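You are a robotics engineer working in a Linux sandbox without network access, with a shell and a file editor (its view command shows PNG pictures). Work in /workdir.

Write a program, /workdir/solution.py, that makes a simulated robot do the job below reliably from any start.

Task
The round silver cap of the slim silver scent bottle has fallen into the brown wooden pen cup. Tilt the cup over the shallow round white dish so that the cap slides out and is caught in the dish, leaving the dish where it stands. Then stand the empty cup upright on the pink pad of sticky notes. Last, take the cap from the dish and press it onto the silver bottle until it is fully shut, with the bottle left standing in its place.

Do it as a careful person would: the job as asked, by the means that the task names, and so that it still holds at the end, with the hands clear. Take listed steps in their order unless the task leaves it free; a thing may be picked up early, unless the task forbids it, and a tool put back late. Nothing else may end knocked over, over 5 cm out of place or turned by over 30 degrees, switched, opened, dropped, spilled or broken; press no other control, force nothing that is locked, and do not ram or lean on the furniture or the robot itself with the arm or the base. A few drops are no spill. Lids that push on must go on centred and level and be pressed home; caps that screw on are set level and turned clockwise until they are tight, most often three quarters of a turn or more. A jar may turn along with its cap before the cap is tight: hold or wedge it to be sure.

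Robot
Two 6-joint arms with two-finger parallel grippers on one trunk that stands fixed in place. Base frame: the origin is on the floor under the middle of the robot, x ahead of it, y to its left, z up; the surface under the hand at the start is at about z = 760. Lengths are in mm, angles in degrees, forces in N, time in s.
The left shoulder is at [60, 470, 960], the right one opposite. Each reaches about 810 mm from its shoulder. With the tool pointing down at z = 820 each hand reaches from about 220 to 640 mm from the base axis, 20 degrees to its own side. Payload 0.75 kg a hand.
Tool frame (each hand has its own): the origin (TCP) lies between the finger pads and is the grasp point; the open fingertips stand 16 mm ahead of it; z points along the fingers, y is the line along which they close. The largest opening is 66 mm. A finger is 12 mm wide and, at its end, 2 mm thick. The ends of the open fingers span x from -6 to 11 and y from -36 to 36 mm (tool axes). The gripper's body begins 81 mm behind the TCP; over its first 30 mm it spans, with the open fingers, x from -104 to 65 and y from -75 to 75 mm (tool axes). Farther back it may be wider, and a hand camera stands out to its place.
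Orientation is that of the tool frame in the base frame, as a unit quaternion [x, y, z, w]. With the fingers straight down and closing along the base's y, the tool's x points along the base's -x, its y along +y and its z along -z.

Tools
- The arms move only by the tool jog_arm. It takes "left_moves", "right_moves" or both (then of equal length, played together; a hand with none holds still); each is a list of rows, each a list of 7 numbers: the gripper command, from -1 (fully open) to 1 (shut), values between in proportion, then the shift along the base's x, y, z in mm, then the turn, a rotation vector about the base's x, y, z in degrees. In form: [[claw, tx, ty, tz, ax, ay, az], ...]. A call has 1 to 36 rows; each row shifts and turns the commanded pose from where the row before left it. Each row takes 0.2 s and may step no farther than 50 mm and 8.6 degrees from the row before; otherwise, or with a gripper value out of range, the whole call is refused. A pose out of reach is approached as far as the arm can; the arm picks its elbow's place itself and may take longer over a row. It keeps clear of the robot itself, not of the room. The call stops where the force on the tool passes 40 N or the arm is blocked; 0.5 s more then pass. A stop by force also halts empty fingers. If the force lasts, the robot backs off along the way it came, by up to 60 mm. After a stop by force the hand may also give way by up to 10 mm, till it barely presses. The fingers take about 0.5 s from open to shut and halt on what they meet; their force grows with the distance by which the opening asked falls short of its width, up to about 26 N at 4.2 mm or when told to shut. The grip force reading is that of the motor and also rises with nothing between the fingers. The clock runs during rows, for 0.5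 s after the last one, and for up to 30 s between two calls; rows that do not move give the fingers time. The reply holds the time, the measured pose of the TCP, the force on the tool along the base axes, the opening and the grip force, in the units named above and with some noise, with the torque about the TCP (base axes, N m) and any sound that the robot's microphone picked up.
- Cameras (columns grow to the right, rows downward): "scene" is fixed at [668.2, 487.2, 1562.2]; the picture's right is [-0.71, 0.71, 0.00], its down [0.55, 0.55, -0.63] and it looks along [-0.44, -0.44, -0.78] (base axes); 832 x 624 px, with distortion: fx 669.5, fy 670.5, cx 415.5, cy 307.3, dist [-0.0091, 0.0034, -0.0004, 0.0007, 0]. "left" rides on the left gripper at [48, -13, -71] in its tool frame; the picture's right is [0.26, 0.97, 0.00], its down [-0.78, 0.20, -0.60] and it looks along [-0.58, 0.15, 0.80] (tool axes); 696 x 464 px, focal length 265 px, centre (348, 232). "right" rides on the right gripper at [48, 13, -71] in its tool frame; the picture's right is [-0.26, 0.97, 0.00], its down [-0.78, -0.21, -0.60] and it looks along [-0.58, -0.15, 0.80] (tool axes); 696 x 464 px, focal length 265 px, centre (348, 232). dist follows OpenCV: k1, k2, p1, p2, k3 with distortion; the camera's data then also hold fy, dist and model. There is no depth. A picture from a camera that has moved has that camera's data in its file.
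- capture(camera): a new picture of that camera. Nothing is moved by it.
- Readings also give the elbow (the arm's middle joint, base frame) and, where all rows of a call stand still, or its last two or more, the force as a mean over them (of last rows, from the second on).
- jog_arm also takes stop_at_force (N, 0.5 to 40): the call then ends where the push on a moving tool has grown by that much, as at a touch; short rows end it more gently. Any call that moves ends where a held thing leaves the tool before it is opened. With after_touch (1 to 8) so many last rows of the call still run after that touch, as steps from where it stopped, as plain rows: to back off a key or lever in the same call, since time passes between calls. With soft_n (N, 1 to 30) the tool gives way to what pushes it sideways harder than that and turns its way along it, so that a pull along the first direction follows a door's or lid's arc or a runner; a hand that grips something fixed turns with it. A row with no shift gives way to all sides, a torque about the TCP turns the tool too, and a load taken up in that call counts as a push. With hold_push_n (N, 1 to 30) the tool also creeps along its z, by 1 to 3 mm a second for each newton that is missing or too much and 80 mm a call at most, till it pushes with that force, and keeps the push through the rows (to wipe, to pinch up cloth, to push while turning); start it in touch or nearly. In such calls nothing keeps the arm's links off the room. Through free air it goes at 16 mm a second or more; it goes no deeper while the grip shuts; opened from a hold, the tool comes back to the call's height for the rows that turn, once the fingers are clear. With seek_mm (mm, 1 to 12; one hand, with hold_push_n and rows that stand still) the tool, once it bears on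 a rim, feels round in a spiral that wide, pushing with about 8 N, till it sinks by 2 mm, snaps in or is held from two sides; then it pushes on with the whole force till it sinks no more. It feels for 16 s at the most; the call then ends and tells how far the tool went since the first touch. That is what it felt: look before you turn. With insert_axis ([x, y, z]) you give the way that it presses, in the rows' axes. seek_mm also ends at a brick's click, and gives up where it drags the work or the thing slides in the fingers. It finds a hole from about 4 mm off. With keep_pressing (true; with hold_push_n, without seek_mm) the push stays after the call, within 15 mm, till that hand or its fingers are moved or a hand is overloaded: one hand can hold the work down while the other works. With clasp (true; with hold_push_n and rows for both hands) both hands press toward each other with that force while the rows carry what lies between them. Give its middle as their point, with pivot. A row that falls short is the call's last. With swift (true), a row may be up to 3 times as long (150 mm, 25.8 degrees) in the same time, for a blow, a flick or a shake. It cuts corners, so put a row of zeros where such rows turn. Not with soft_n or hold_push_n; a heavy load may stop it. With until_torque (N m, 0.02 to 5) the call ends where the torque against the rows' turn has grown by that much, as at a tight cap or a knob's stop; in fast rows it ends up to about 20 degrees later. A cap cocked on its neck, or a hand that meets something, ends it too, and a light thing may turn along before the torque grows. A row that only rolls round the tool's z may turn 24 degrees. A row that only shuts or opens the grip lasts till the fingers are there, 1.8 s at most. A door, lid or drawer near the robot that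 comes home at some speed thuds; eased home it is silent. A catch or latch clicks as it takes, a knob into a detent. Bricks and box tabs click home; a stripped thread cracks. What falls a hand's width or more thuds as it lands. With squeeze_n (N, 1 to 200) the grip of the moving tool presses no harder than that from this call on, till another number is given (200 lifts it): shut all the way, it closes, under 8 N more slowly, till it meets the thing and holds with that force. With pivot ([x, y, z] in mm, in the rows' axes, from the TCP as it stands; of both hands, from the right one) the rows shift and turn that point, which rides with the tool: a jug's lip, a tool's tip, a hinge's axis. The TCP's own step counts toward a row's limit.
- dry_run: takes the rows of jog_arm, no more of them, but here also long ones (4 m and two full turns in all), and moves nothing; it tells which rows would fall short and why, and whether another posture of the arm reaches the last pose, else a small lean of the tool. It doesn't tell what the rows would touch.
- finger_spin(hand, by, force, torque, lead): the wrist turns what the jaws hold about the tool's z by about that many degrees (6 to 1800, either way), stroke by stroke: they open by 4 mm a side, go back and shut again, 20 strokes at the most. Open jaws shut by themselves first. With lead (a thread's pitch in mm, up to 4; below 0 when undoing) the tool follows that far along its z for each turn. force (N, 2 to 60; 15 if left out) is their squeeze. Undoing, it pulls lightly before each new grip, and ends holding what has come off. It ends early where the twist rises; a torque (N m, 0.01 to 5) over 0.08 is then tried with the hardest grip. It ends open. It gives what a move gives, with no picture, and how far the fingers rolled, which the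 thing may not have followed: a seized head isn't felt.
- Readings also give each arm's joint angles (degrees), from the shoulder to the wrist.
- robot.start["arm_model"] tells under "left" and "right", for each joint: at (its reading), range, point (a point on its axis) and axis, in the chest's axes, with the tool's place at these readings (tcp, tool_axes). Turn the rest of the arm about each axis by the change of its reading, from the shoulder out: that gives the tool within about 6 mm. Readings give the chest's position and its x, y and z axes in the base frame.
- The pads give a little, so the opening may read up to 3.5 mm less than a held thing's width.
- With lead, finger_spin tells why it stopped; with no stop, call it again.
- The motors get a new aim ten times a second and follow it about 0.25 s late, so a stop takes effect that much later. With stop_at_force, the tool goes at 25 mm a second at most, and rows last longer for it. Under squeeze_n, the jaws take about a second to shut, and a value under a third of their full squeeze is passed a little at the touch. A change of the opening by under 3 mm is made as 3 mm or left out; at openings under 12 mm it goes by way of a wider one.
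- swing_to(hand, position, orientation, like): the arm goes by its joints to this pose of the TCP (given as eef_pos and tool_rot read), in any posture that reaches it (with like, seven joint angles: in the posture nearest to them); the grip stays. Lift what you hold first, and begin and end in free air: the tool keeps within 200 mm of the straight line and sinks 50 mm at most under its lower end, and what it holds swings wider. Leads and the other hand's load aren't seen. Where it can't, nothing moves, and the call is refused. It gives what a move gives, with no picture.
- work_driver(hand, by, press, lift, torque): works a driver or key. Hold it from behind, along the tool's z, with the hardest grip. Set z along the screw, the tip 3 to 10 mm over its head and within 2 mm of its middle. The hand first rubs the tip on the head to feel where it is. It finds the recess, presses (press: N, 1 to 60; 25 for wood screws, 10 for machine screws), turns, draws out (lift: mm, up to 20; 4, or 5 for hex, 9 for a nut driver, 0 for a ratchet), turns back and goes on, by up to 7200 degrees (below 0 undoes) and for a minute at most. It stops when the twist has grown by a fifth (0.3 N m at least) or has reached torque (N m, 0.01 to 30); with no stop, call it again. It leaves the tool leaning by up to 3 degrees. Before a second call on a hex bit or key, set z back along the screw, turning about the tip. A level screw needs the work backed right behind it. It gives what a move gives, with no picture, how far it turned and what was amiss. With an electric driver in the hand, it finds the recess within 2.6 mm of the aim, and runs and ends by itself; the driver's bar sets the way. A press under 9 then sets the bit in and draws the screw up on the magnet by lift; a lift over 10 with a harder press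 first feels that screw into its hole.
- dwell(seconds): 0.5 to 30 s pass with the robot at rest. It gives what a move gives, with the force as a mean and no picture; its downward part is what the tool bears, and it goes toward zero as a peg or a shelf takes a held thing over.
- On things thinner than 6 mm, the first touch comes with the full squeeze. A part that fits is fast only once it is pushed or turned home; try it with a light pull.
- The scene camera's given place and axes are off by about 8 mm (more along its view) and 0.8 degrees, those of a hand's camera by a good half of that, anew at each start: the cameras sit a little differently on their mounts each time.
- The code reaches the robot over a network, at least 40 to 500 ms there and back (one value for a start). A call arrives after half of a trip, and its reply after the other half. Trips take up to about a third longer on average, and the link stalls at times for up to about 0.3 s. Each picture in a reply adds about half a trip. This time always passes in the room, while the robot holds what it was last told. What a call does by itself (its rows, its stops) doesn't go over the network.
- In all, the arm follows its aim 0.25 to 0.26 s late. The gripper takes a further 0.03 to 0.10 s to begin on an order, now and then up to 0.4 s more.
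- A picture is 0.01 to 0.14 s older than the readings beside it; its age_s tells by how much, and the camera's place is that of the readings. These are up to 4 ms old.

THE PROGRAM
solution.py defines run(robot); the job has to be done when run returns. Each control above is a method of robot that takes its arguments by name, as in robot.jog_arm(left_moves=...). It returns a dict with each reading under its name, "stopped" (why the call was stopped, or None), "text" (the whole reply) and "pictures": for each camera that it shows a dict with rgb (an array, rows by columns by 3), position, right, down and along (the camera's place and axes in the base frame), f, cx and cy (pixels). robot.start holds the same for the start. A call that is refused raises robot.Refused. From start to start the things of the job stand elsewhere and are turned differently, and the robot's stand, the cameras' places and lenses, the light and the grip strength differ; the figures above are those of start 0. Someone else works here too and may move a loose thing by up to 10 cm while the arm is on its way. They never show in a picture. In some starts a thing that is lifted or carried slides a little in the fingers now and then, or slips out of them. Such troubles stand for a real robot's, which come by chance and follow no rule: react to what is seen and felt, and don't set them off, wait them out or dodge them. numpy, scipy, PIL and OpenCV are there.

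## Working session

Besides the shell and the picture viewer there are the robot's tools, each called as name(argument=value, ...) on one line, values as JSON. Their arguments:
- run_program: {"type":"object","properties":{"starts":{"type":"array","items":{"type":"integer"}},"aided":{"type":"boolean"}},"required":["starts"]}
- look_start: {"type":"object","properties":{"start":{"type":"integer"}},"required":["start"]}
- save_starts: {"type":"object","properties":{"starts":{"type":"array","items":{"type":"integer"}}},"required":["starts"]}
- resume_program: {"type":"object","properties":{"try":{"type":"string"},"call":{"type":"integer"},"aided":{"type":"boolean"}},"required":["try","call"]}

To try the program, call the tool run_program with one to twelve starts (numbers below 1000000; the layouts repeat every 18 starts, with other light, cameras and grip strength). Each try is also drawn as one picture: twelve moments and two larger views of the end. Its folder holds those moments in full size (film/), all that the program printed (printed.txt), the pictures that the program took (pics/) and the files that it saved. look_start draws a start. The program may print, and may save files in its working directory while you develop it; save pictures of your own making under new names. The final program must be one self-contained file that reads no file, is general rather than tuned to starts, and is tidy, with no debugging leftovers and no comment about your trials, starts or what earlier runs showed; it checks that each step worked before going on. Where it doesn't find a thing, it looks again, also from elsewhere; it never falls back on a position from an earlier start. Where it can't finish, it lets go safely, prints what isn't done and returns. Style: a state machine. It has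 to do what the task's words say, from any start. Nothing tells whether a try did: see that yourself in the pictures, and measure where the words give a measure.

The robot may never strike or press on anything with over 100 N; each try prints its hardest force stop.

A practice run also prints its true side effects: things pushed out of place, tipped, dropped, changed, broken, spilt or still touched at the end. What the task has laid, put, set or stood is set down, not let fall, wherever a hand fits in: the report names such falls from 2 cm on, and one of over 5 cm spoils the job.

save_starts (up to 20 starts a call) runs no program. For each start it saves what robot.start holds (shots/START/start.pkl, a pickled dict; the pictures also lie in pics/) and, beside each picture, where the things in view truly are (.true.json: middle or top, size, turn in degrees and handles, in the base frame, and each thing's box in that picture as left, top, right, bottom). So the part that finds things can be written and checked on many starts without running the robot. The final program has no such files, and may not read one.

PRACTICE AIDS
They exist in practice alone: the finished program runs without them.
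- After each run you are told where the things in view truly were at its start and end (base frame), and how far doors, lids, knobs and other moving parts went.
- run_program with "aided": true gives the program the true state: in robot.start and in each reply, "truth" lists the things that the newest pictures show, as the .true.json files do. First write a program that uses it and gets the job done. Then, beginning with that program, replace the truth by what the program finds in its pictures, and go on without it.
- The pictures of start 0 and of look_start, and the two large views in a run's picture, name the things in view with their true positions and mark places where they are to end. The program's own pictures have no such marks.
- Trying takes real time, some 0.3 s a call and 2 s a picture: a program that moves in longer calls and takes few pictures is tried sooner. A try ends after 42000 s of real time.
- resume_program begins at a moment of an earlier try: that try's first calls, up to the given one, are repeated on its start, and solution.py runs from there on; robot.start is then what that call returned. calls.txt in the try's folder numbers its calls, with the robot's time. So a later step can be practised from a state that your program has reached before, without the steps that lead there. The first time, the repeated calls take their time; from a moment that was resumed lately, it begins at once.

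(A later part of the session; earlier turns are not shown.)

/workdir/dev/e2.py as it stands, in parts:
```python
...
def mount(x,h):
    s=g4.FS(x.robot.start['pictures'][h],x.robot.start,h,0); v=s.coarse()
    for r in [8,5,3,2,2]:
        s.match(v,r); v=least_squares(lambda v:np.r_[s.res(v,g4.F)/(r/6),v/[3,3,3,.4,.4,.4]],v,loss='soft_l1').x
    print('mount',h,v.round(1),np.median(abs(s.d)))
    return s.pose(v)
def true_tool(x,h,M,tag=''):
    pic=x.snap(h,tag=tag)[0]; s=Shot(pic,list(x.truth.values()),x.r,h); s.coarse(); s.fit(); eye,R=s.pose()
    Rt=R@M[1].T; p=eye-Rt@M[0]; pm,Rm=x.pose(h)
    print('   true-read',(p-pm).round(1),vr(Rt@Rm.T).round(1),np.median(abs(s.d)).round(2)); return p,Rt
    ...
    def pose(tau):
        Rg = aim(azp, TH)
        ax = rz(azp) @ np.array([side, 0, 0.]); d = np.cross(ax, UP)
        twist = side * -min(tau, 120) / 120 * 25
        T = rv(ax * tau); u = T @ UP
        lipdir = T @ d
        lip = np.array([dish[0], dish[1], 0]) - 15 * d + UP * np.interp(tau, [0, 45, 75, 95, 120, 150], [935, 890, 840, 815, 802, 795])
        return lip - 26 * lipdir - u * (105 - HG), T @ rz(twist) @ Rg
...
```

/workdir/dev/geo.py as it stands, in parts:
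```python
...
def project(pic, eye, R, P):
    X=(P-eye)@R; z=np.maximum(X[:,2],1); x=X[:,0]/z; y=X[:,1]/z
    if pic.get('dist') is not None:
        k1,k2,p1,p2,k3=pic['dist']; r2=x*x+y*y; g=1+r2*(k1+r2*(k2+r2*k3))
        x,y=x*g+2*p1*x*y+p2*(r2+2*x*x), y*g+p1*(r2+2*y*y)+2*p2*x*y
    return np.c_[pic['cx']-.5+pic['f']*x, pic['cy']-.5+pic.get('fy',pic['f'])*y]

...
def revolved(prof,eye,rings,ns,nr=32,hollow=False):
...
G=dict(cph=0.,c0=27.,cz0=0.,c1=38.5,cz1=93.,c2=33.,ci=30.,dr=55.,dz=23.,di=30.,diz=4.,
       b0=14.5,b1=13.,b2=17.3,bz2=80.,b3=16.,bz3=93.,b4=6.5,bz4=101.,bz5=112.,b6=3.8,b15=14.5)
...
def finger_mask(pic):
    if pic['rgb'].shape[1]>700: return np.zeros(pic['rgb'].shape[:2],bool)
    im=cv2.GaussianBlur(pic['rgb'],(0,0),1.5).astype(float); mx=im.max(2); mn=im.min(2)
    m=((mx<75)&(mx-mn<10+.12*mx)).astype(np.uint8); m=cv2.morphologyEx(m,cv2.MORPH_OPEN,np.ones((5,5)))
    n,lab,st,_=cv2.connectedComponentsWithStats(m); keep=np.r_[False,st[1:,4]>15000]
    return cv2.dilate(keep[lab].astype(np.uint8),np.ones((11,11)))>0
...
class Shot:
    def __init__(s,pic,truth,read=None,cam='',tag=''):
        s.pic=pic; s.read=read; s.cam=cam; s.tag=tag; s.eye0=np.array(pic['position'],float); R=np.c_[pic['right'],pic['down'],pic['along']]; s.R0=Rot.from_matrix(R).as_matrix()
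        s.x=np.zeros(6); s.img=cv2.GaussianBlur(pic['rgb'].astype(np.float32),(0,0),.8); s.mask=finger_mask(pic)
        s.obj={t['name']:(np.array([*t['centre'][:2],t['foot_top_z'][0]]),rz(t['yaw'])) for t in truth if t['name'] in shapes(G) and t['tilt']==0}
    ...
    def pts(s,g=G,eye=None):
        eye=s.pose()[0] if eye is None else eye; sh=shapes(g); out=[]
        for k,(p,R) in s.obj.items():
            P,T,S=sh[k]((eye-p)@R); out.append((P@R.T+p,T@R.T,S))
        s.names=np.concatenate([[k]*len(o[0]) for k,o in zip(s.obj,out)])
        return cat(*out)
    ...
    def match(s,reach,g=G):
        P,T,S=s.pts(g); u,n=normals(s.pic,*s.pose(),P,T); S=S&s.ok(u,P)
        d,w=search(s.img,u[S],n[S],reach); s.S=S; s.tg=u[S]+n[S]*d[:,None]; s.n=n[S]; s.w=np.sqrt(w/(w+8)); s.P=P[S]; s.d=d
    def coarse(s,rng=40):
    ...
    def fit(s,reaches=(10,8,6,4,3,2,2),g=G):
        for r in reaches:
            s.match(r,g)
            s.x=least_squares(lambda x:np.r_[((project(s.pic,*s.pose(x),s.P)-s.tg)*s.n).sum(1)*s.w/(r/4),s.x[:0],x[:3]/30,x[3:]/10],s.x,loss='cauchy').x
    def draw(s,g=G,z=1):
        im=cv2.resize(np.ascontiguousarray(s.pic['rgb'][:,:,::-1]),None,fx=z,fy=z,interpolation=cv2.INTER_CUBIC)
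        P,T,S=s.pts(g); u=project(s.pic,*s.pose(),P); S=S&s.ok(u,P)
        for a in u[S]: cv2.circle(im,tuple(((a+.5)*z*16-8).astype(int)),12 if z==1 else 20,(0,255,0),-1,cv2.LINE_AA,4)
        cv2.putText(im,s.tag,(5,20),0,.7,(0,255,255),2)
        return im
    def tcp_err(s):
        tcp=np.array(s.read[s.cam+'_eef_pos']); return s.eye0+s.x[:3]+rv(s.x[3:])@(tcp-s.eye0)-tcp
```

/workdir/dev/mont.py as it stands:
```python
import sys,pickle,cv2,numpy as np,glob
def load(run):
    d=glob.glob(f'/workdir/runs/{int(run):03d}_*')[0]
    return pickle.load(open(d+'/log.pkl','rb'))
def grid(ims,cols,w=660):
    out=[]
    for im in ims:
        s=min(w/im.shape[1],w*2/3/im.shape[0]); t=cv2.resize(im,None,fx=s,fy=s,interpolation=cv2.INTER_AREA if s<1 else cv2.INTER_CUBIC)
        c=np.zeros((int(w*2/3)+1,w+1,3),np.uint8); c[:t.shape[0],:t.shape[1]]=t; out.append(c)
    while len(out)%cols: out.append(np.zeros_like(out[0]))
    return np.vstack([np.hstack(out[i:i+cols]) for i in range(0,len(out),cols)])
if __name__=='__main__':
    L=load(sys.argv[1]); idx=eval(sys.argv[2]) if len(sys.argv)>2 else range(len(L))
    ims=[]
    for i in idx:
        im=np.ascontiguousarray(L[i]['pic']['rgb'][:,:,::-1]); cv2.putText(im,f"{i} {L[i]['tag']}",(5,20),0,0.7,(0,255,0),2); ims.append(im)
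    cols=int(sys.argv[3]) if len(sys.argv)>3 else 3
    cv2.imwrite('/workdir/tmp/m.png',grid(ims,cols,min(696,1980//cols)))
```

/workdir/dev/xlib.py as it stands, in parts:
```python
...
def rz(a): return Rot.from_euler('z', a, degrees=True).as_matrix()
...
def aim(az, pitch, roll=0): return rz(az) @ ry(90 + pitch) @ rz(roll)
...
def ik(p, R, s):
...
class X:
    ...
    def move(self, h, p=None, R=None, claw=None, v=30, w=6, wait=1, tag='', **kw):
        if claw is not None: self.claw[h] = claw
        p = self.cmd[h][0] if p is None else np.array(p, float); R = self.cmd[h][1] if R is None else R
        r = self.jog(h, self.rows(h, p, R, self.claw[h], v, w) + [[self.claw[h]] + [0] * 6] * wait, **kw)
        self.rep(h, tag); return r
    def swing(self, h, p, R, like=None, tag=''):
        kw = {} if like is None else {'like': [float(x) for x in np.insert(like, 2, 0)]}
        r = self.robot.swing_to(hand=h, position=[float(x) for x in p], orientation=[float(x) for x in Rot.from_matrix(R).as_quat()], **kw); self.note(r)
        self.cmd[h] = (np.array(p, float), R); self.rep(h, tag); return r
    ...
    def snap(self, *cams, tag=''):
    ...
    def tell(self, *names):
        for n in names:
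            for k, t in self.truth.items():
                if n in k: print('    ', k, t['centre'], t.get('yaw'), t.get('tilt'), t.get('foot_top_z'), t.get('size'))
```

View /workdir/tmp/m.png

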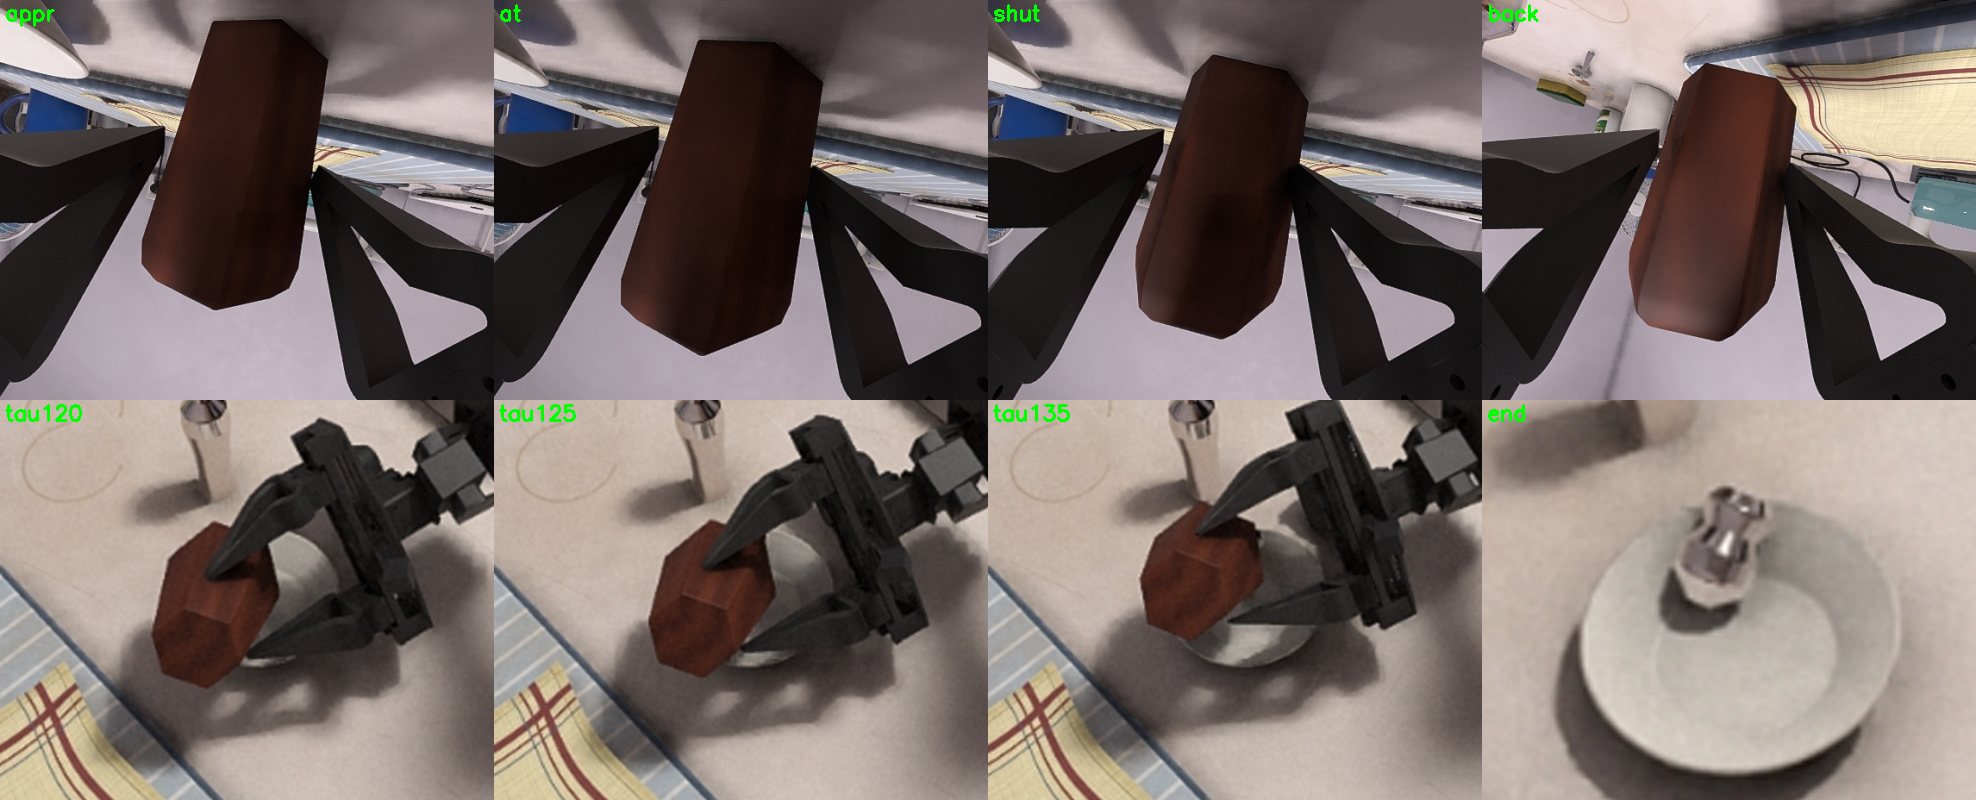

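```bash
cd /workdir; cat > dev/e4.py <<'E'
import sys; sys.path.insert(0,'/workdir/dev')
from geo import *
def run(robot):
    x = X(robot) if 'left_eef_pos' in robot.start else None
    if x is None:
        robot.start.update(robot.dwell(seconds=0.5)); x = X(robot)
    h='left'; s=-1
    x.snap('scene',tag='s')
    c=np.array([388.,53,787]); az0=math.degrees(math.atan2(c[1]-470,c[0]-60))
    R=aim(az0,90); x.swing(h,c+[0,0,200],R,ik(c+[0,0,200],R,s)[0])
    x.move(h,c+[10,0,130],aim(az0+30,90)); x.snap(h,tag='far')
    for az,pitch,back in [(az0+30,90,45),(az0+75,90,45),(az0+120,90,45),(az0+165,90,45),(az0+30,70,40),(az0+30,55,35),(az0-20,55,35),(az0-20,70,35)]:
        R=aim(az,pitch); x.move(h,c-back*R[:,2]+[0,0,8],R,v=15); x.snap(h,tag=f'{az:.0f}_{pitch}'); x.tell('cap')
    x.snap('scene',tag='s')
E
cp dev/e4.py solution.py
```

```text
(no output)
```

resume_program(try="006_start0", call=83, aided=true)

```text
start 0: the program ran to its end; ended at 108 s after 21 calls; force stops 1, the hardest at 40 N; side effects: chrome scent/cap tipped; picture: runs/007_start0/film.png
truly, at the start (base frame, mm): wooden pen cup middle [451.0, 201.0, 812.0], turned -167.0 degrees; trinket dish middle [405.0, 81.0, 772.0], turned 174.0 degrees; sticky notes middle [421.0, 358.0, 765.0], turned 78.0 degrees; silver scent bottle middle [357.0, -24.0, 819.0], turned -131.0 degrees; silver bottle cap middle [451.0, 201.0, 787.0], turned -167.0 degrees; mug middle [595.0, -280.0, 807.0], turned -80.0 degrees; mug middle [665.0, -180.0, 807.0], turned -125.0 degrees; creased handkerchief middle [668.0, 147.0, 777.0], its own corners [[526.0, 285.0, 778.0], [528.0, 26.0, 780.0], [793.0, 20.0, 777.0], [791.0, 279.0, 781.0]], 100% lying open; teaspoon middle [490.0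, -320.0, 767.0], turned -78.0 degrees; table ironing board middle [665.0, 150.0, 768.0], turned -90.0 degrees
truly, at the end (base frame, mm): wooden pen cup middle [437.0, 344.0, 822.0], turned 174.0 degrees; trinket dish middle [405.0, 81.0, 772.0], turned 174.0 degrees; sticky notes middle [421.0, 358.0, 765.0], turned 78.0 degrees; silver scent bottle middle [357.0, -24.0, 819.0], turned -131.0 degrees; silver bottle cap middle [388.0, 53.0, 787.0], turned -178.0 degrees; table ironing board middle [665.0, 150.0, 768.0], turned -90.0 degrees; creased handkerchief middle [668.0, 147.0, 777.0], its own corners [[526.0, 285.0, 778.0], [528.0, 26.0, 780.0], [793.0, 20.0, 777.0], [791.0, 279.0, 781.0]], 100% lying open; teaspoon middle [490.0, -320.0, 767.0], turned -78.0 degrees; mug middle [595.0, -280.0, 807.0], turned -80.0 degrees; mug middle [665.0, -180.0, 807.0], turned -125.0 degrees; lid middle [705.0, -350.0, 913.0], turned 35.0 degrees; lid middle [670.0, -460.0, 970.0], turned -90.0 degrees; dial middle [765.0, -150.0, 808.0], turned to 0.0 degrees (shut 0.0, open 355.0); kitchen timer middle [765.0, -150.0, 777.0], turned -90.0 degrees; coffee jar middle [705.0, -350.0, 841.0], turned 35.0 degrees
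truly, parts that move: dial turns from 0 (shut) to 355 (open) degrees: 0 at the start, 0 to 0 on the way, 0 at the end
 left t 83.0 p [387.4  54.8 980.5] err [-0.6  1.8 -6.5] [ 0.6  0.6 -0.3] q [51.7 38.2 47.7  0.1 94.9 -0.5] F [-16.2, 21.7, -7.0] w 66.1 0.1 {}
 left t 85.1 p [396.5  52.7 914.4] err [-1.5 -0.3 -2.6] [ 0.2  0.2 -0.3] q [51.1 40.3 56.6  0.1 83.4 28.9] F [2.4, -3.8, 6.9] w 66.1 0.1 {}
 left t 87.5 p [387.8  54.4 838.2] err [-0.2  1.4 -1.8] [ 0.2  0.2 -0.1] q [51.7 42.9 66.8  0.1 70.6 29.8] F [3.5, -2.9, 5.2] w 66.1 0.1 {}
     silver bottle cap [388.0, 53.0, 787.0] -178.0 114 [767.0, 807.0] [25.0, 25.0, 38.0]
 left t 90.2 p [386.1  56.3 833.5] err [-1.9  3.3 -6.5] [ 0.8  0.6 -0.1] q [51.7 43.4 66.9  0.1 70.8 74.7] F [-8.2, 9.7, 2.5] w 66.1 0.0 {}
     silver bottle cap [388.0, 53.0, 787.0] -178.0 114 [767.0, 807.0] [25.0, 25.0, 38.0]
 left t 92.9 p [386.1  56.3 833.5] err [-1.9  3.3 -6.5] [ 0.9  0.7 -0.2] q [5.170e+01 4.340e+01 6.690e+01 1.000e-01 7.080e+01 1.197e+02] F [-8.2, 10.4, 2.1] w 66.1 0.0 {}
     silver bottle cap [388.0, 53.0, 787.0] -178.0 114 [767.0, 807.0] [25.0, 25.0, 38.0]
 left t 95.6 p [386.   56.3 833.5] err [-2.   3.3 -6.5] [ 0.8  0.8 -0.2] q [5.170e+01 4.340e+01 6.690e+01 1.000e-01 7.080e+01 1.646e+02] F [-7.6, 10.3, 0.4] w 66.1 0.0 {}
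     silver bottle cap [388.0, 53.0, 787.0] -178.0 114 [767.0, 807.0] [25.0, 25.0, 38.0]
 left t 101.3 p [369.4  62.6 809.2] err [ -5.9   4.5 -23.4] [2.3 1.5 0. ] q [ 57.2  34.5  90.9 -17.   42.2  46.5] F [6.1, -11.4, -8.7] w 66.1 0.1 {}
     silver bottle cap [388.0, 53.0, 787.0] -178.0 114 [767.0, 807.0] [25.0, 25.0, 38.0]
 left t 103.1 p [365.8  66.  802.4] err [ -3.6   5.5 -21.3] [2.2 1.4 0.2] q [ 61.   31.9 103.3 -49.7  28.1  80.1] F [8.7, -14.1, -7.0] w 66.1 0.0 {}
     silver bottle cap [388.0, 53.0, 787.0] -178.0 114 [767.0, 807.0] [25.0, 25.0, 38.0]
 left t 106.0 p [375.   77.2 808.3] err [ -6.7   5.1 -15.4] [1.6 1.2 0.1] q [ 45.6  29.  107.5  48.1  19.5 -68.4] F [-5.1, 2.3, -2.2] w 66.1 0.1 {}
     silver bottle cap [388.0, 53.0, 787.0] -178.0 114 [767.0, 807.0] [25.0, 25.0, 38.0]
 left t 107.8 p [380.8  68.  822.1] err [-3.5  3.6 -5.8] [ 0.6  0.6 -0.2] q [ 48.3  31.8  93.3  13.   38.1 -32.8] F [-10.3, 12.5, 2.3] w 66.1 0.0 {}
     silver bottle cap [388.0, 53.0, 787.0] -178.0 114 [767.0, 807.0] [25.0, 25.0, 38.0]
```

```bash
cd /workdir/dev; cat > g6.py <<'E'
from geo import *
L=load(7)
def cr(i,P,z=3,w=494,h=440):
    pic=L[i]['pic']; u=project(pic,pic['position'],np.c_[pic['right'],pic['down'],pic['along']],np.array([P],float))[0]
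    M=np.array([[z,0,w/2-u[0]*z],[0,z,h/2-u[1]*z]]); im=cv2.warpAffine(pic['rgb'][:,:,::-1],M,(w,h),flags=cv2.INTER_CUBIC); cv2.putText(im,L[i]['tag'],(5,20),0,.7,(0,255,0),2); return im
P=[388,53,787]
cv2.imwrite('/workdir/tmp/m.png',np.vstack([np.hstack([cr(i,P,3.5) for i in (2,3,4,5)]),np.hstack([cr(i,P,2.8) for i in (6,7,8,9)])]))
E
python3 g6.py
```

```text
(no output)
```

View /workdir/tmp/m.png

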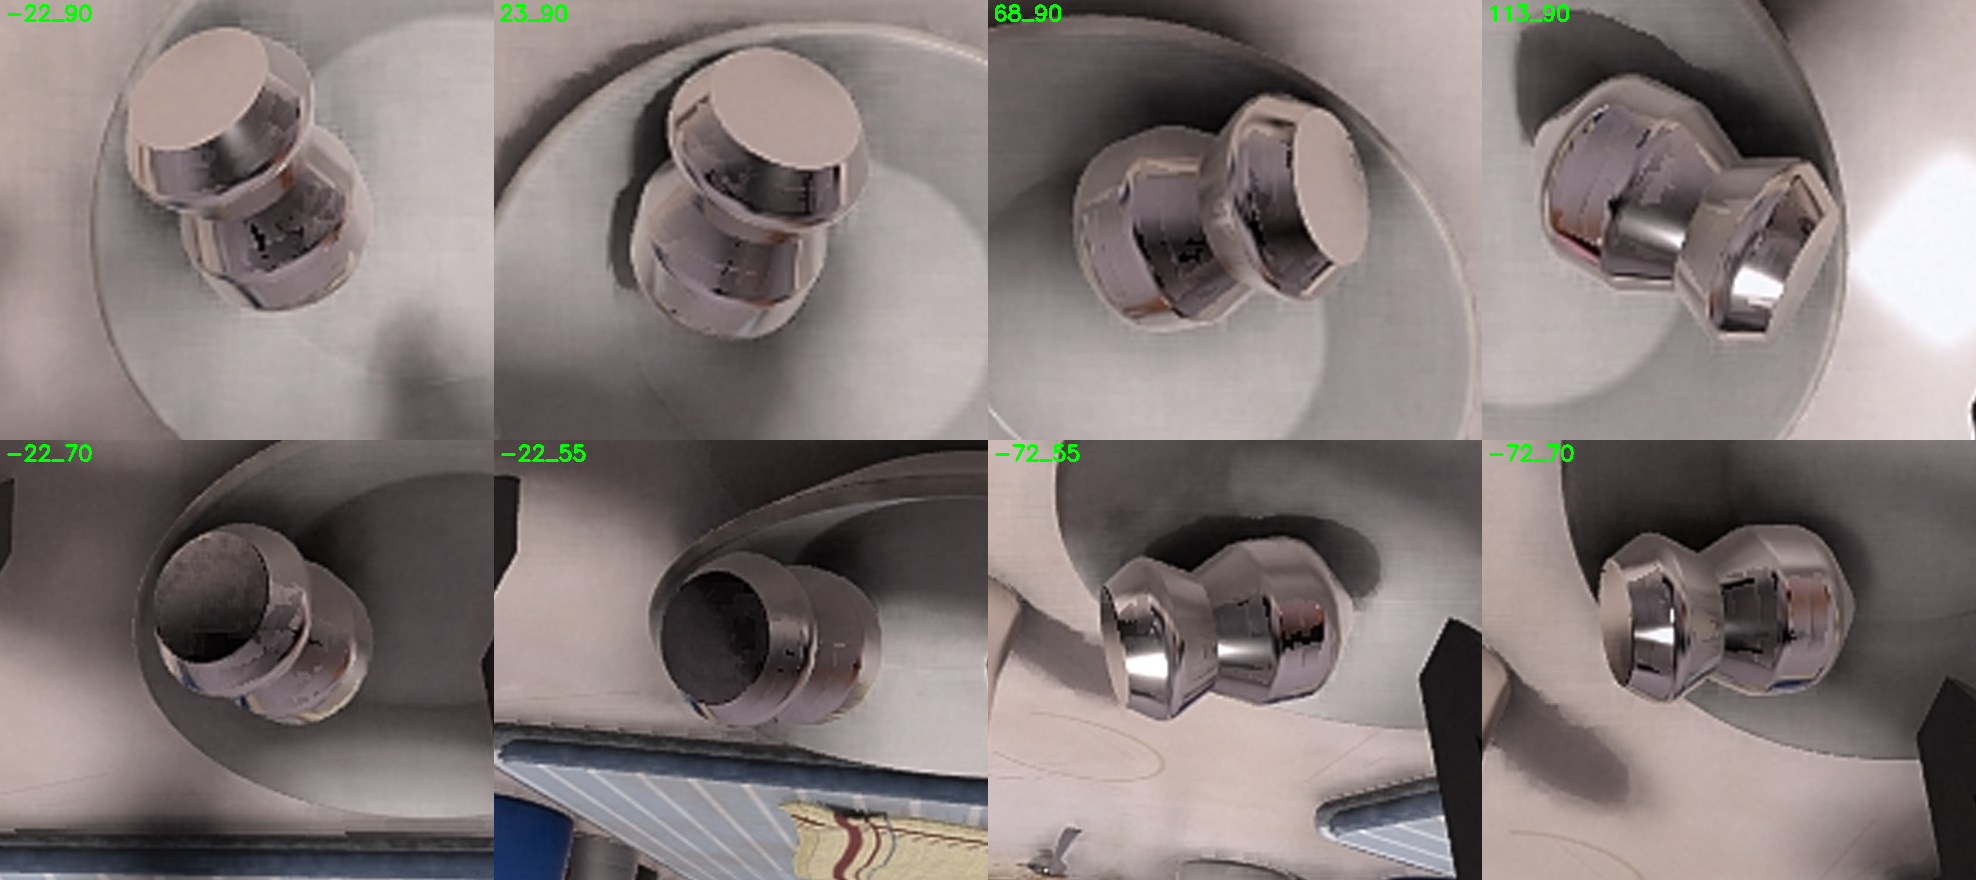

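```bash
cd /workdir/dev; cat > g7.py <<'E'
import geo
from geo import *
np.set_printoptions(suppress=True,linewidth=200)
L=load(7); tr={}
for l in L:
    for t in l['truth']: tr[t['name']]=t
CP=dict(r0=8.,r1=12.,z1=6.,r2=12.,z2=7.5,r3=8.,z3=14.5,r4=12.5,z4=23.,r5=12.,z5=29.,r6=3.,z6=38.,x=388.,y=53.,z=787.,az=59.,el=-24.)
G.update(CP); old=geo.shapes
def capR(g): return aim(g['az'],-g['el'])
def shapes2(g):
    d=old(g); R=capR(g); o=np.array([g['x'],g['y'],g['z']])-19*R[:,2]
    def f(e):
        P,T,S=revolved([(g['r0'],0),(g['r1'],g['z1']),(g['r2'],g['z2']),(g['r3'],g['z3']),(g['r4'],g['z4']),(g['r5'],g['z5']),(g['r6'],g['z6'])],(e-o)@R,[0,1,2,3,4,5,6],[5,0,5,6,5,6],40)
        return P@R.T+o,T@R.T,S
    d['silver bottle cap']=f; return d
S=[Shot(l['pic'],tr.values(),l['read'],l['cam'],l['tag']) for l in L[2:10]]
geo.shapes=shapes2
for s in S:
    s.obj={k:v for k,v in s.obj.items() if 'dish' in k or 'scent' in k}; s.obj['silver bottle cap']=(np.zeros(3),np.eye(3)); s.mask[:]=finger_mask(s.pic); s.mask[:215,255:400]=False
    s.coarse(); s.fit()
keys=list(CP)+['dr','dz']; g0=dict(G)
for it,r in enumerate([6,6,5,5,4,3,3,2,2,2]):
    for s in S: s.fit((r,r),G); s.match(r,G); s.eye=s.pose()[0]
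    def res(v):
        g=dict(G); g.update(zip(keys,v[:len(keys)])); out=[(v[:len(keys)]-[g0[k] for k in keys])/[.3 if k in('x','y','z','z6') else 3 for k in keys]]
        for i,s in enumerate(S):
            x=v[len(keys)+6*i:][:6]; P=s.pts(g,s.eye)[0][s.S]
            out+=[((project(s.pic,*s.pose(x),P)-s.tg)*s.n).sum(1)*s.w/(r/4),x[:3]/10,x[3:]/3]
        return np.concatenate(out)
    v=np.r_[[G[k] for k in keys],np.concatenate([s.x for s in S])]
    r0=res(v); w=1/np.sqrt(1+r0**2); J=np.zeros((len(r0),len(v))); nk=len(keys)
    for j in range(nk): d=np.zeros(len(v)); d[j]=1e-3; J[:,j]=(res(v+d)-r0)/1e-3
    ends=np.cumsum([nk]+[len(s.tg)+6 for s in S])
    for j in range(6):
        d=np.zeros(len(v)); d[nk+j::6]=1e-3; c=(res(v+d)-r0)/1e-3
        for i in range(len(S)): J[ends[i]:ends[i+1],nk+6*i+j]=c[ends[i]:ends[i+1]]
    v=v-np.linalg.lstsq(J*w[:,None],r0*w,rcond=None)[0]
    G.update(zip(keys,v[:nk]))
    for i,s in enumerate(S): s.x=v[nk+6*i:][:6]
print({k:round(float(G[k]),2) for k in keys})
for s in S: print(s.tag,s.x.round(1),s.tcp_err().round(1) if s.read else '',np.median(abs(s.d)).round(2))
def crop(s,z,sz=400):
    im=s.draw(G,z); u=(project(s.pic,*s.pose(),np.array([[388,53,787.]]))[0]*z).astype(int)
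    im=np.pad(im,((sz,sz),(sz,sz),(0,0))); return im[u[1]+sz//2:u[1]+sz//2+sz,u[0]+sz//2:u[0]+sz//2+sz]
cv2.imwrite('/workdir/tmp/m.png',np.hstack([crop(S[i],3) for i in(0,2,3,6)]))
E
python3 g7.py
cat > e5.py <<'E'
import sys; sys.path.insert(0,'/workdir/dev')
from e2 import *
def run(robot):
    x = X(robot); h = 'left'; s = -1; M=mount(x,h)
    x.move('right', x.cmd['right'][0] + [0, -200, 50])
    first=True
    for rel,HG in [(30,25),(0,25),(15,25),(30,35),(0,35),(45,35)]:
        x.snap('scene'); cup = x.truth['wooden pen cup']; c = np.array(cup['centre']); c[2] = 760
        az0 = math.degrees(math.atan2(c[1] - 470, c[0] - 60))
        az = az0 + (cup['yaw'] + rel - az0 + 30) % 60 - 30
        R = aim(az, 38); p = c + [0, 0, HG]; fw=rz(az)[:,0]
        if first:
            pre = p - 70 * fw + [0, 0, 130]; x.swing(h, pre, R, ik(pre, R, s)[1], 'swing'); first=False
        x.move(h, p - 65 * fw+[0,0,8], R, tag='pre')
        for back in [50,30,0]:
            pt,Rt=true_tool(x,h,M,'appr'); off=pt-x.cmd[h][0]
            x.move(h, p - back * fw-off, v=10, tag=f'near{back}')
        pt,Rt=true_tool(x,h,M,'at'); print('## rel',rel,'HG',HG,'az',az,'before',cup['centre'],cup['yaw'],'tcp',pt.round(1)); x.tell('cup')
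        x.move(h, claw=1, wait=2, tag='shut'); x.snap(h, tag='shut'); x.tell('cup'); print('## width',x.r['left_gripper_width'],'rel',(az-x.truth['wooden pen cup']['yaw'])%60)
        x.move(h, claw=-1, wait=2); x.move(h, x.cmd[h][0]-65*fw+[0,0,15], v=15)
E
cp e5.py ../solution.py
```

```text
{'r0': 8.56, 'r1': 12.75, 'z1': 7.1, 'r2': 12.15, 'z2': 8.44, 'r3': 9.03, 'z3': 15.07, 'r4': 13.29, 'z4': 23.08, 'r5': 12.05, 'z5': 30.1, 'r6': 1.35, 'z6': 39.09, 'x': 388.6, 'y': 52.09, 'z': 787.16, 'az': 59.24, 'el': -23.16, 'dr': 53.62, 'dz': 23.29}
-22_90 [-7.3 -1.1 -4.2 -0.8 -4.8  1.8] [-1.4 -0.4  0.3] 0.72
23_90 [  2.  -13.   -5.2   2.4   3.2   0.6] [-2.3 -9.5 -5.8] 0.65
68_90 [13.3  1.5  9.5 -3.2 -1.1 14.5] [ 2.2 -2.7  6.7] 0.57
113_90 [48.6  9.9  7.4 -5.3 11.5 -2.4] [36.6  5.2 11.6] 0.78
-22_70 [  7.7 -12.   16.8   3.7   4.6   0.1] [ 3.2 -8.3 10.9] 0.64
-22_55 [-3.6  0.1  5.3 -2.1  0.7 -1.3] [-4.4 -2.9  5.1] 0.57
-72_55 [ 0.8 -2.   3.7  1.  -0.9  0.6] [ 2.1 -1.   3.1] 0.59
-72_70 [ 1.  -1.4  2.3 -1.3 -1.1  0.4] [ 2.4 -2.3  4.4] 0.53
```

View /workdir/tmp/m.png

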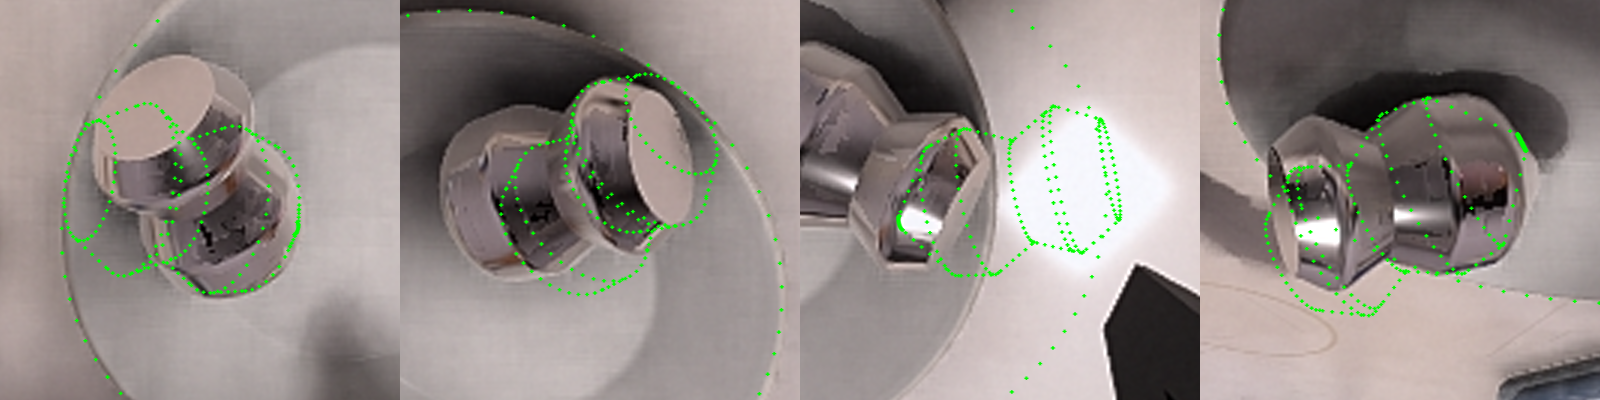

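run_program(starts=[0], aided=true)

```text
start 0: the program ran to its end; ended at 86 s after 80 calls; force stops 0; side effects: none; picture: runs/008_start0/film.png
truly, at the start (base frame, mm): wooden pen cup middle [451.0, 201.0, 812.0], turned -167.0 degrees; trinket dish middle [405.0, 81.0, 772.0], turned 174.0 degrees; sticky notes middle [421.0, 358.0, 765.0], turned 78.0 degrees; silver scent bottle middle [357.0, -24.0, 819.0], turned -131.0 degrees; silver bottle cap middle [451.0, 201.0, 787.0], turned -167.0 degrees; mug middle [595.0, -280.0, 807.0], turned -80.0 degrees; mug middle [665.0, -180.0, 807.0], turned -125.0 degrees; creased handkerchief middle [668.0, 147.0, 777.0], its own corners [[526.0, 285.0, 778.0], [528.0, 26.0, 780.0], [793.0, 20.0, 777.0], [791.0, 279.0, 781.0]], 100% lying open; teaspoon middle [490.0, -320.0, 767.0], turned -78.0 degrees; table ironing board middle [665.0, 150.0, 768.0], turned -90.0 degrees
truly, at the end (base frame, mm): wooden pen cup middle [451.0, 199.0, 812.0], turned -178.0 degrees; trinket dish middle [405.0, 81.0, 772.0], turned 174.0 degrees; sticky notes middle [421.0, 358.0, 765.0], turned 78.0 degrees; silver scent bottle middle [357.0, -24.0, 819.0], turned -131.0 degrees; silver bottle cap middle [449.0, 201.0, 787.0], turned -176.0 degrees; table ironing board middle [665.0, 150.0, 768.0], turned -90.0 degrees; creased handkerchief middle [668.0, 147.0, 777.0], its own corners [[526.0, 285.0, 778.0], [528.0, 26.0, 780.0], [793.0, 20.0, 777.0], [791.0, 279.0, 781.0]], 100% lying open; teaspoon middle [490.0, -320.0, 767.0], turned -78.0 degrees; mug middle [595.0, -280.0, 807.0], turned -80.0 degrees; lid middle [705.0, -350.0, 913.0], turned 35.0 degrees; lid middle [670.0,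 -460.0, 970.0], turned -90.0 degrees; mug middle [665.0, -180.0, 807.0], turned -125.0 degrees; coffee jar middle [705.0, -350.0, 841.0], turned 35.0 degrees
0.1] 0.46
near0 left t 66.0 p [460.1 206.9 790.2] err [-2.7  3.3 -3.7] [0.3 0.5 0.1] q [ 27.3  30.7 124.9 -31.1 -29.   16. ] F [-9.9, 6.1, 6.6] w 66.1 0.1 {}
   true-read [-6.3 -8.7  6.8] [ 0.8  1.6 -3.1] 0.43
## rel 0 HG 35 az -45.99999999999999 before [452.0, 200.0, 812.0] -166.0 tcp [453.8 198.2 797. ]
     wooden pen cup [452.0, 200.0, 812.0] -166.0 0 [760.0, 865.0] [77.0, 67.0, 105.0]
shut left t 67.8 p [460.8 206.8 789.7] err [-2.   3.2 -4.2] [0.4 0.7 0.1] q [ 27.4  30.7 124.7 -31.2 -28.7  16.3] F [-5.7, 5.9, 5.6] w 54.0 25.5 {}
     wooden pen cup [453.0, 201.0, 813.0] -166.0 0 [760.0, 865.0] [77.0, 67.0, 105.0]
## width 54.0 rel 0.0
 left t 69.9 p [460.  206.3 789.4] err [-2.8  2.7 -4.5] [ 0.4  0.9 -0.1] q [ 27.4  30.7 124.7 -31.7 -28.6  16.7] F [-0.9, -0.4, -1.6] w 66.1 0.1 {}
 left t 71.8 p [413.6 252.3 794.1] err [ -4.1   2.  -14.8] [ 0.8  2.  -0.1] q [ 23.1  24.5 137.6 -33.2 -34.1  13.9] F [10.1, -5.3, -11.3] w 66.1 0.2 {}
pre left t 73.5 p [417.2 258.8 798.6] err [-4.3  1.9 -4.4] [ 0.6  0.5 -0.1] q [ 14.8  25.9 133.1 -64.  -39.   24.6] F [-8.9, 1.5, 5.8] w 66.1 0.0 {}
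   true-read [-7.2 -7.   4.6] [-0.1  2.  -1.9] 0.37
near50 left t 75.4 p [437.4 251.7 791.3] err [-2.9  3.  -3.5] [ 0.2  0.4 -0.1] q [ 15.   29.2 128.4 -65.2 -38.6  26.6] F [-10.1, 3.8, 6.2] w 66.1 0.2 {}
   true-read [-6.3 -7.6  1.4] [-2.4  0.2 -3. ] 0.6
near30 left t 77.1 p [443.7 233.6 794.2] err [-3.9  2.7 -2.9] [ 0.3  0.4 -0.4] q [ 17.8  29.6 125.9 -64.8 -36.7  28.9] F [-9.7, 4.5, 6.7] w 66.1 0.1 {}
   true-read [-9.5 -7.6  3.1] [ 0.   1.4 -0.1] 0.35
near0 left t 79.1 p [463.2 208.9 790.5] err [-3.3  4.  -4.3] [ 0.3  0.5 -0.1] q [ 20.7  32.6 119.8 -65.1 -34.2  32.8] F [-9.7, 5.8, 6.3] w 66.1 0.0 {}
   true-read [-9.1 -7.4  2.1] [-0.3  1.2 -1.2] 0.61
## rel 45 HG 35 az -61.00000000000001 before [453.0, 200.0, 812.0] -166.0 tcp [454.1 201.5 792.6]
     wooden pen cup [453.0, 200.0, 812.0] -166.0 0 [760.0, 865.0] [77.0, 67.0, 105.0]
shut left t 80.9 p [463.  208.  789.8] err [-3.5  3.1 -5. ] [ 0.3  0.7 -0.2] q [ 20.8  32.7 119.6 -65.4 -34.1  33.3] F [-8.8, 3.5, 8.5] w 54.3 26.0 {}
     wooden pen cup [455.0, 200.0, 815.0] -176.0 5 [759.0, 870.0] [77.0, 67.0, 105.0]
## width 54.3 rel 55.0
 left t 83.5 p [462.6 208.2 789.5] err [-3.9  3.3 -5.3] [ 0.3  0.8 -0.5] q [ 20.8  32.7 119.6 -65.8 -34.1  33.5] F [-2.2, 0.6, -0.9] w 66.1 0.0 {}
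 left t 85.4 p [431.  263.4 793.9] err [ -4.    1.7 -15.9] [0.6 2.1 0.2] q [ 13.3  27.6 129.8 -68.9 -38.4  29.7] F [9.8, -4.1, -11.6] w 66.1 0.1 {}
```

```bash
cd /workdir; grep -E "##|wooden" runs/008_start0/printed.txt | sed 's/\[77.0, 67.0, 105.0\]//'
```

```text
## rel 30 HG 25 az -17.000000000000007 before [451.0, 201.0, 812.0] -167.0 tcp [451.  201.4 781.1]
     wooden pen cup [451.0, 201.0, 812.0] -167.0 0 [760.0, 865.0] 
     wooden pen cup [451.0, 201.0, 812.0] -167.0 0 [760.0, 865.0] 
## width 62.2 rel 30.0
## rel 0 HG 25 az -47.00000000000001 before [451.0, 201.0, 812.0] -167.0 tcp [452.  198.9 789.9]
     wooden pen cup [451.0, 201.0, 812.0] -167.0 0 [760.0, 865.0] 
     wooden pen cup [452.0, 201.0, 813.0] -166.0 1 [760.0, 866.0] 
## width 52.4 rel 59.0
## rel 15 HG 25 az -31.000000000000007 before [451.0, 200.0, 812.0] -166.0 tcp [455.4 197.5 775. ]
     wooden pen cup [451.0, 200.0, 812.0] -166.0 0 [760.0, 865.0] 
     wooden pen cup [452.0, 201.0, 813.0] -165.0 0 [760.0, 865.0] 
## width 56.8 rel 14.0
## rel 30 HG 35 az -15.0 before [452.0, 202.0, 812.0] -165.0 tcp [455.6 200.5 784.8]
     wooden pen cup [452.0, 201.0, 812.0] -166.0 0 [760.0, 865.0] 
     wooden pen cup [452.0, 200.0, 812.0] -166.0 0 [760.0, 865.0] 
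## width 62.2 rel 31.0
## rel 0 HG 35 az -45.99999999999999 before [452.0, 200.0, 812.0] -166.0 tcp [453.8 198.2 797. ]
     wooden pen cup [452.0, 200.0, 812.0] -166.0 0 [760.0, 865.0] 
     wooden pen cup [453.0, 201.0, 813.0] -166.0 0 [760.0, 865.0] 
## width 54.0 rel 0.0
## rel 45 HG 35 az -61.00000000000001 before [453.0, 200.0, 812.0] -166.0 tcp [454.1 201.5 792.6]
     wooden pen cup [453.0, 200.0, 812.0] -166.0 0 [760.0, 865.0] 
     wooden pen cup [455.0, 200.0, 815.0] -176.0 5 [759.0, 870.0] 
## width 54.3 rel 55.0
```

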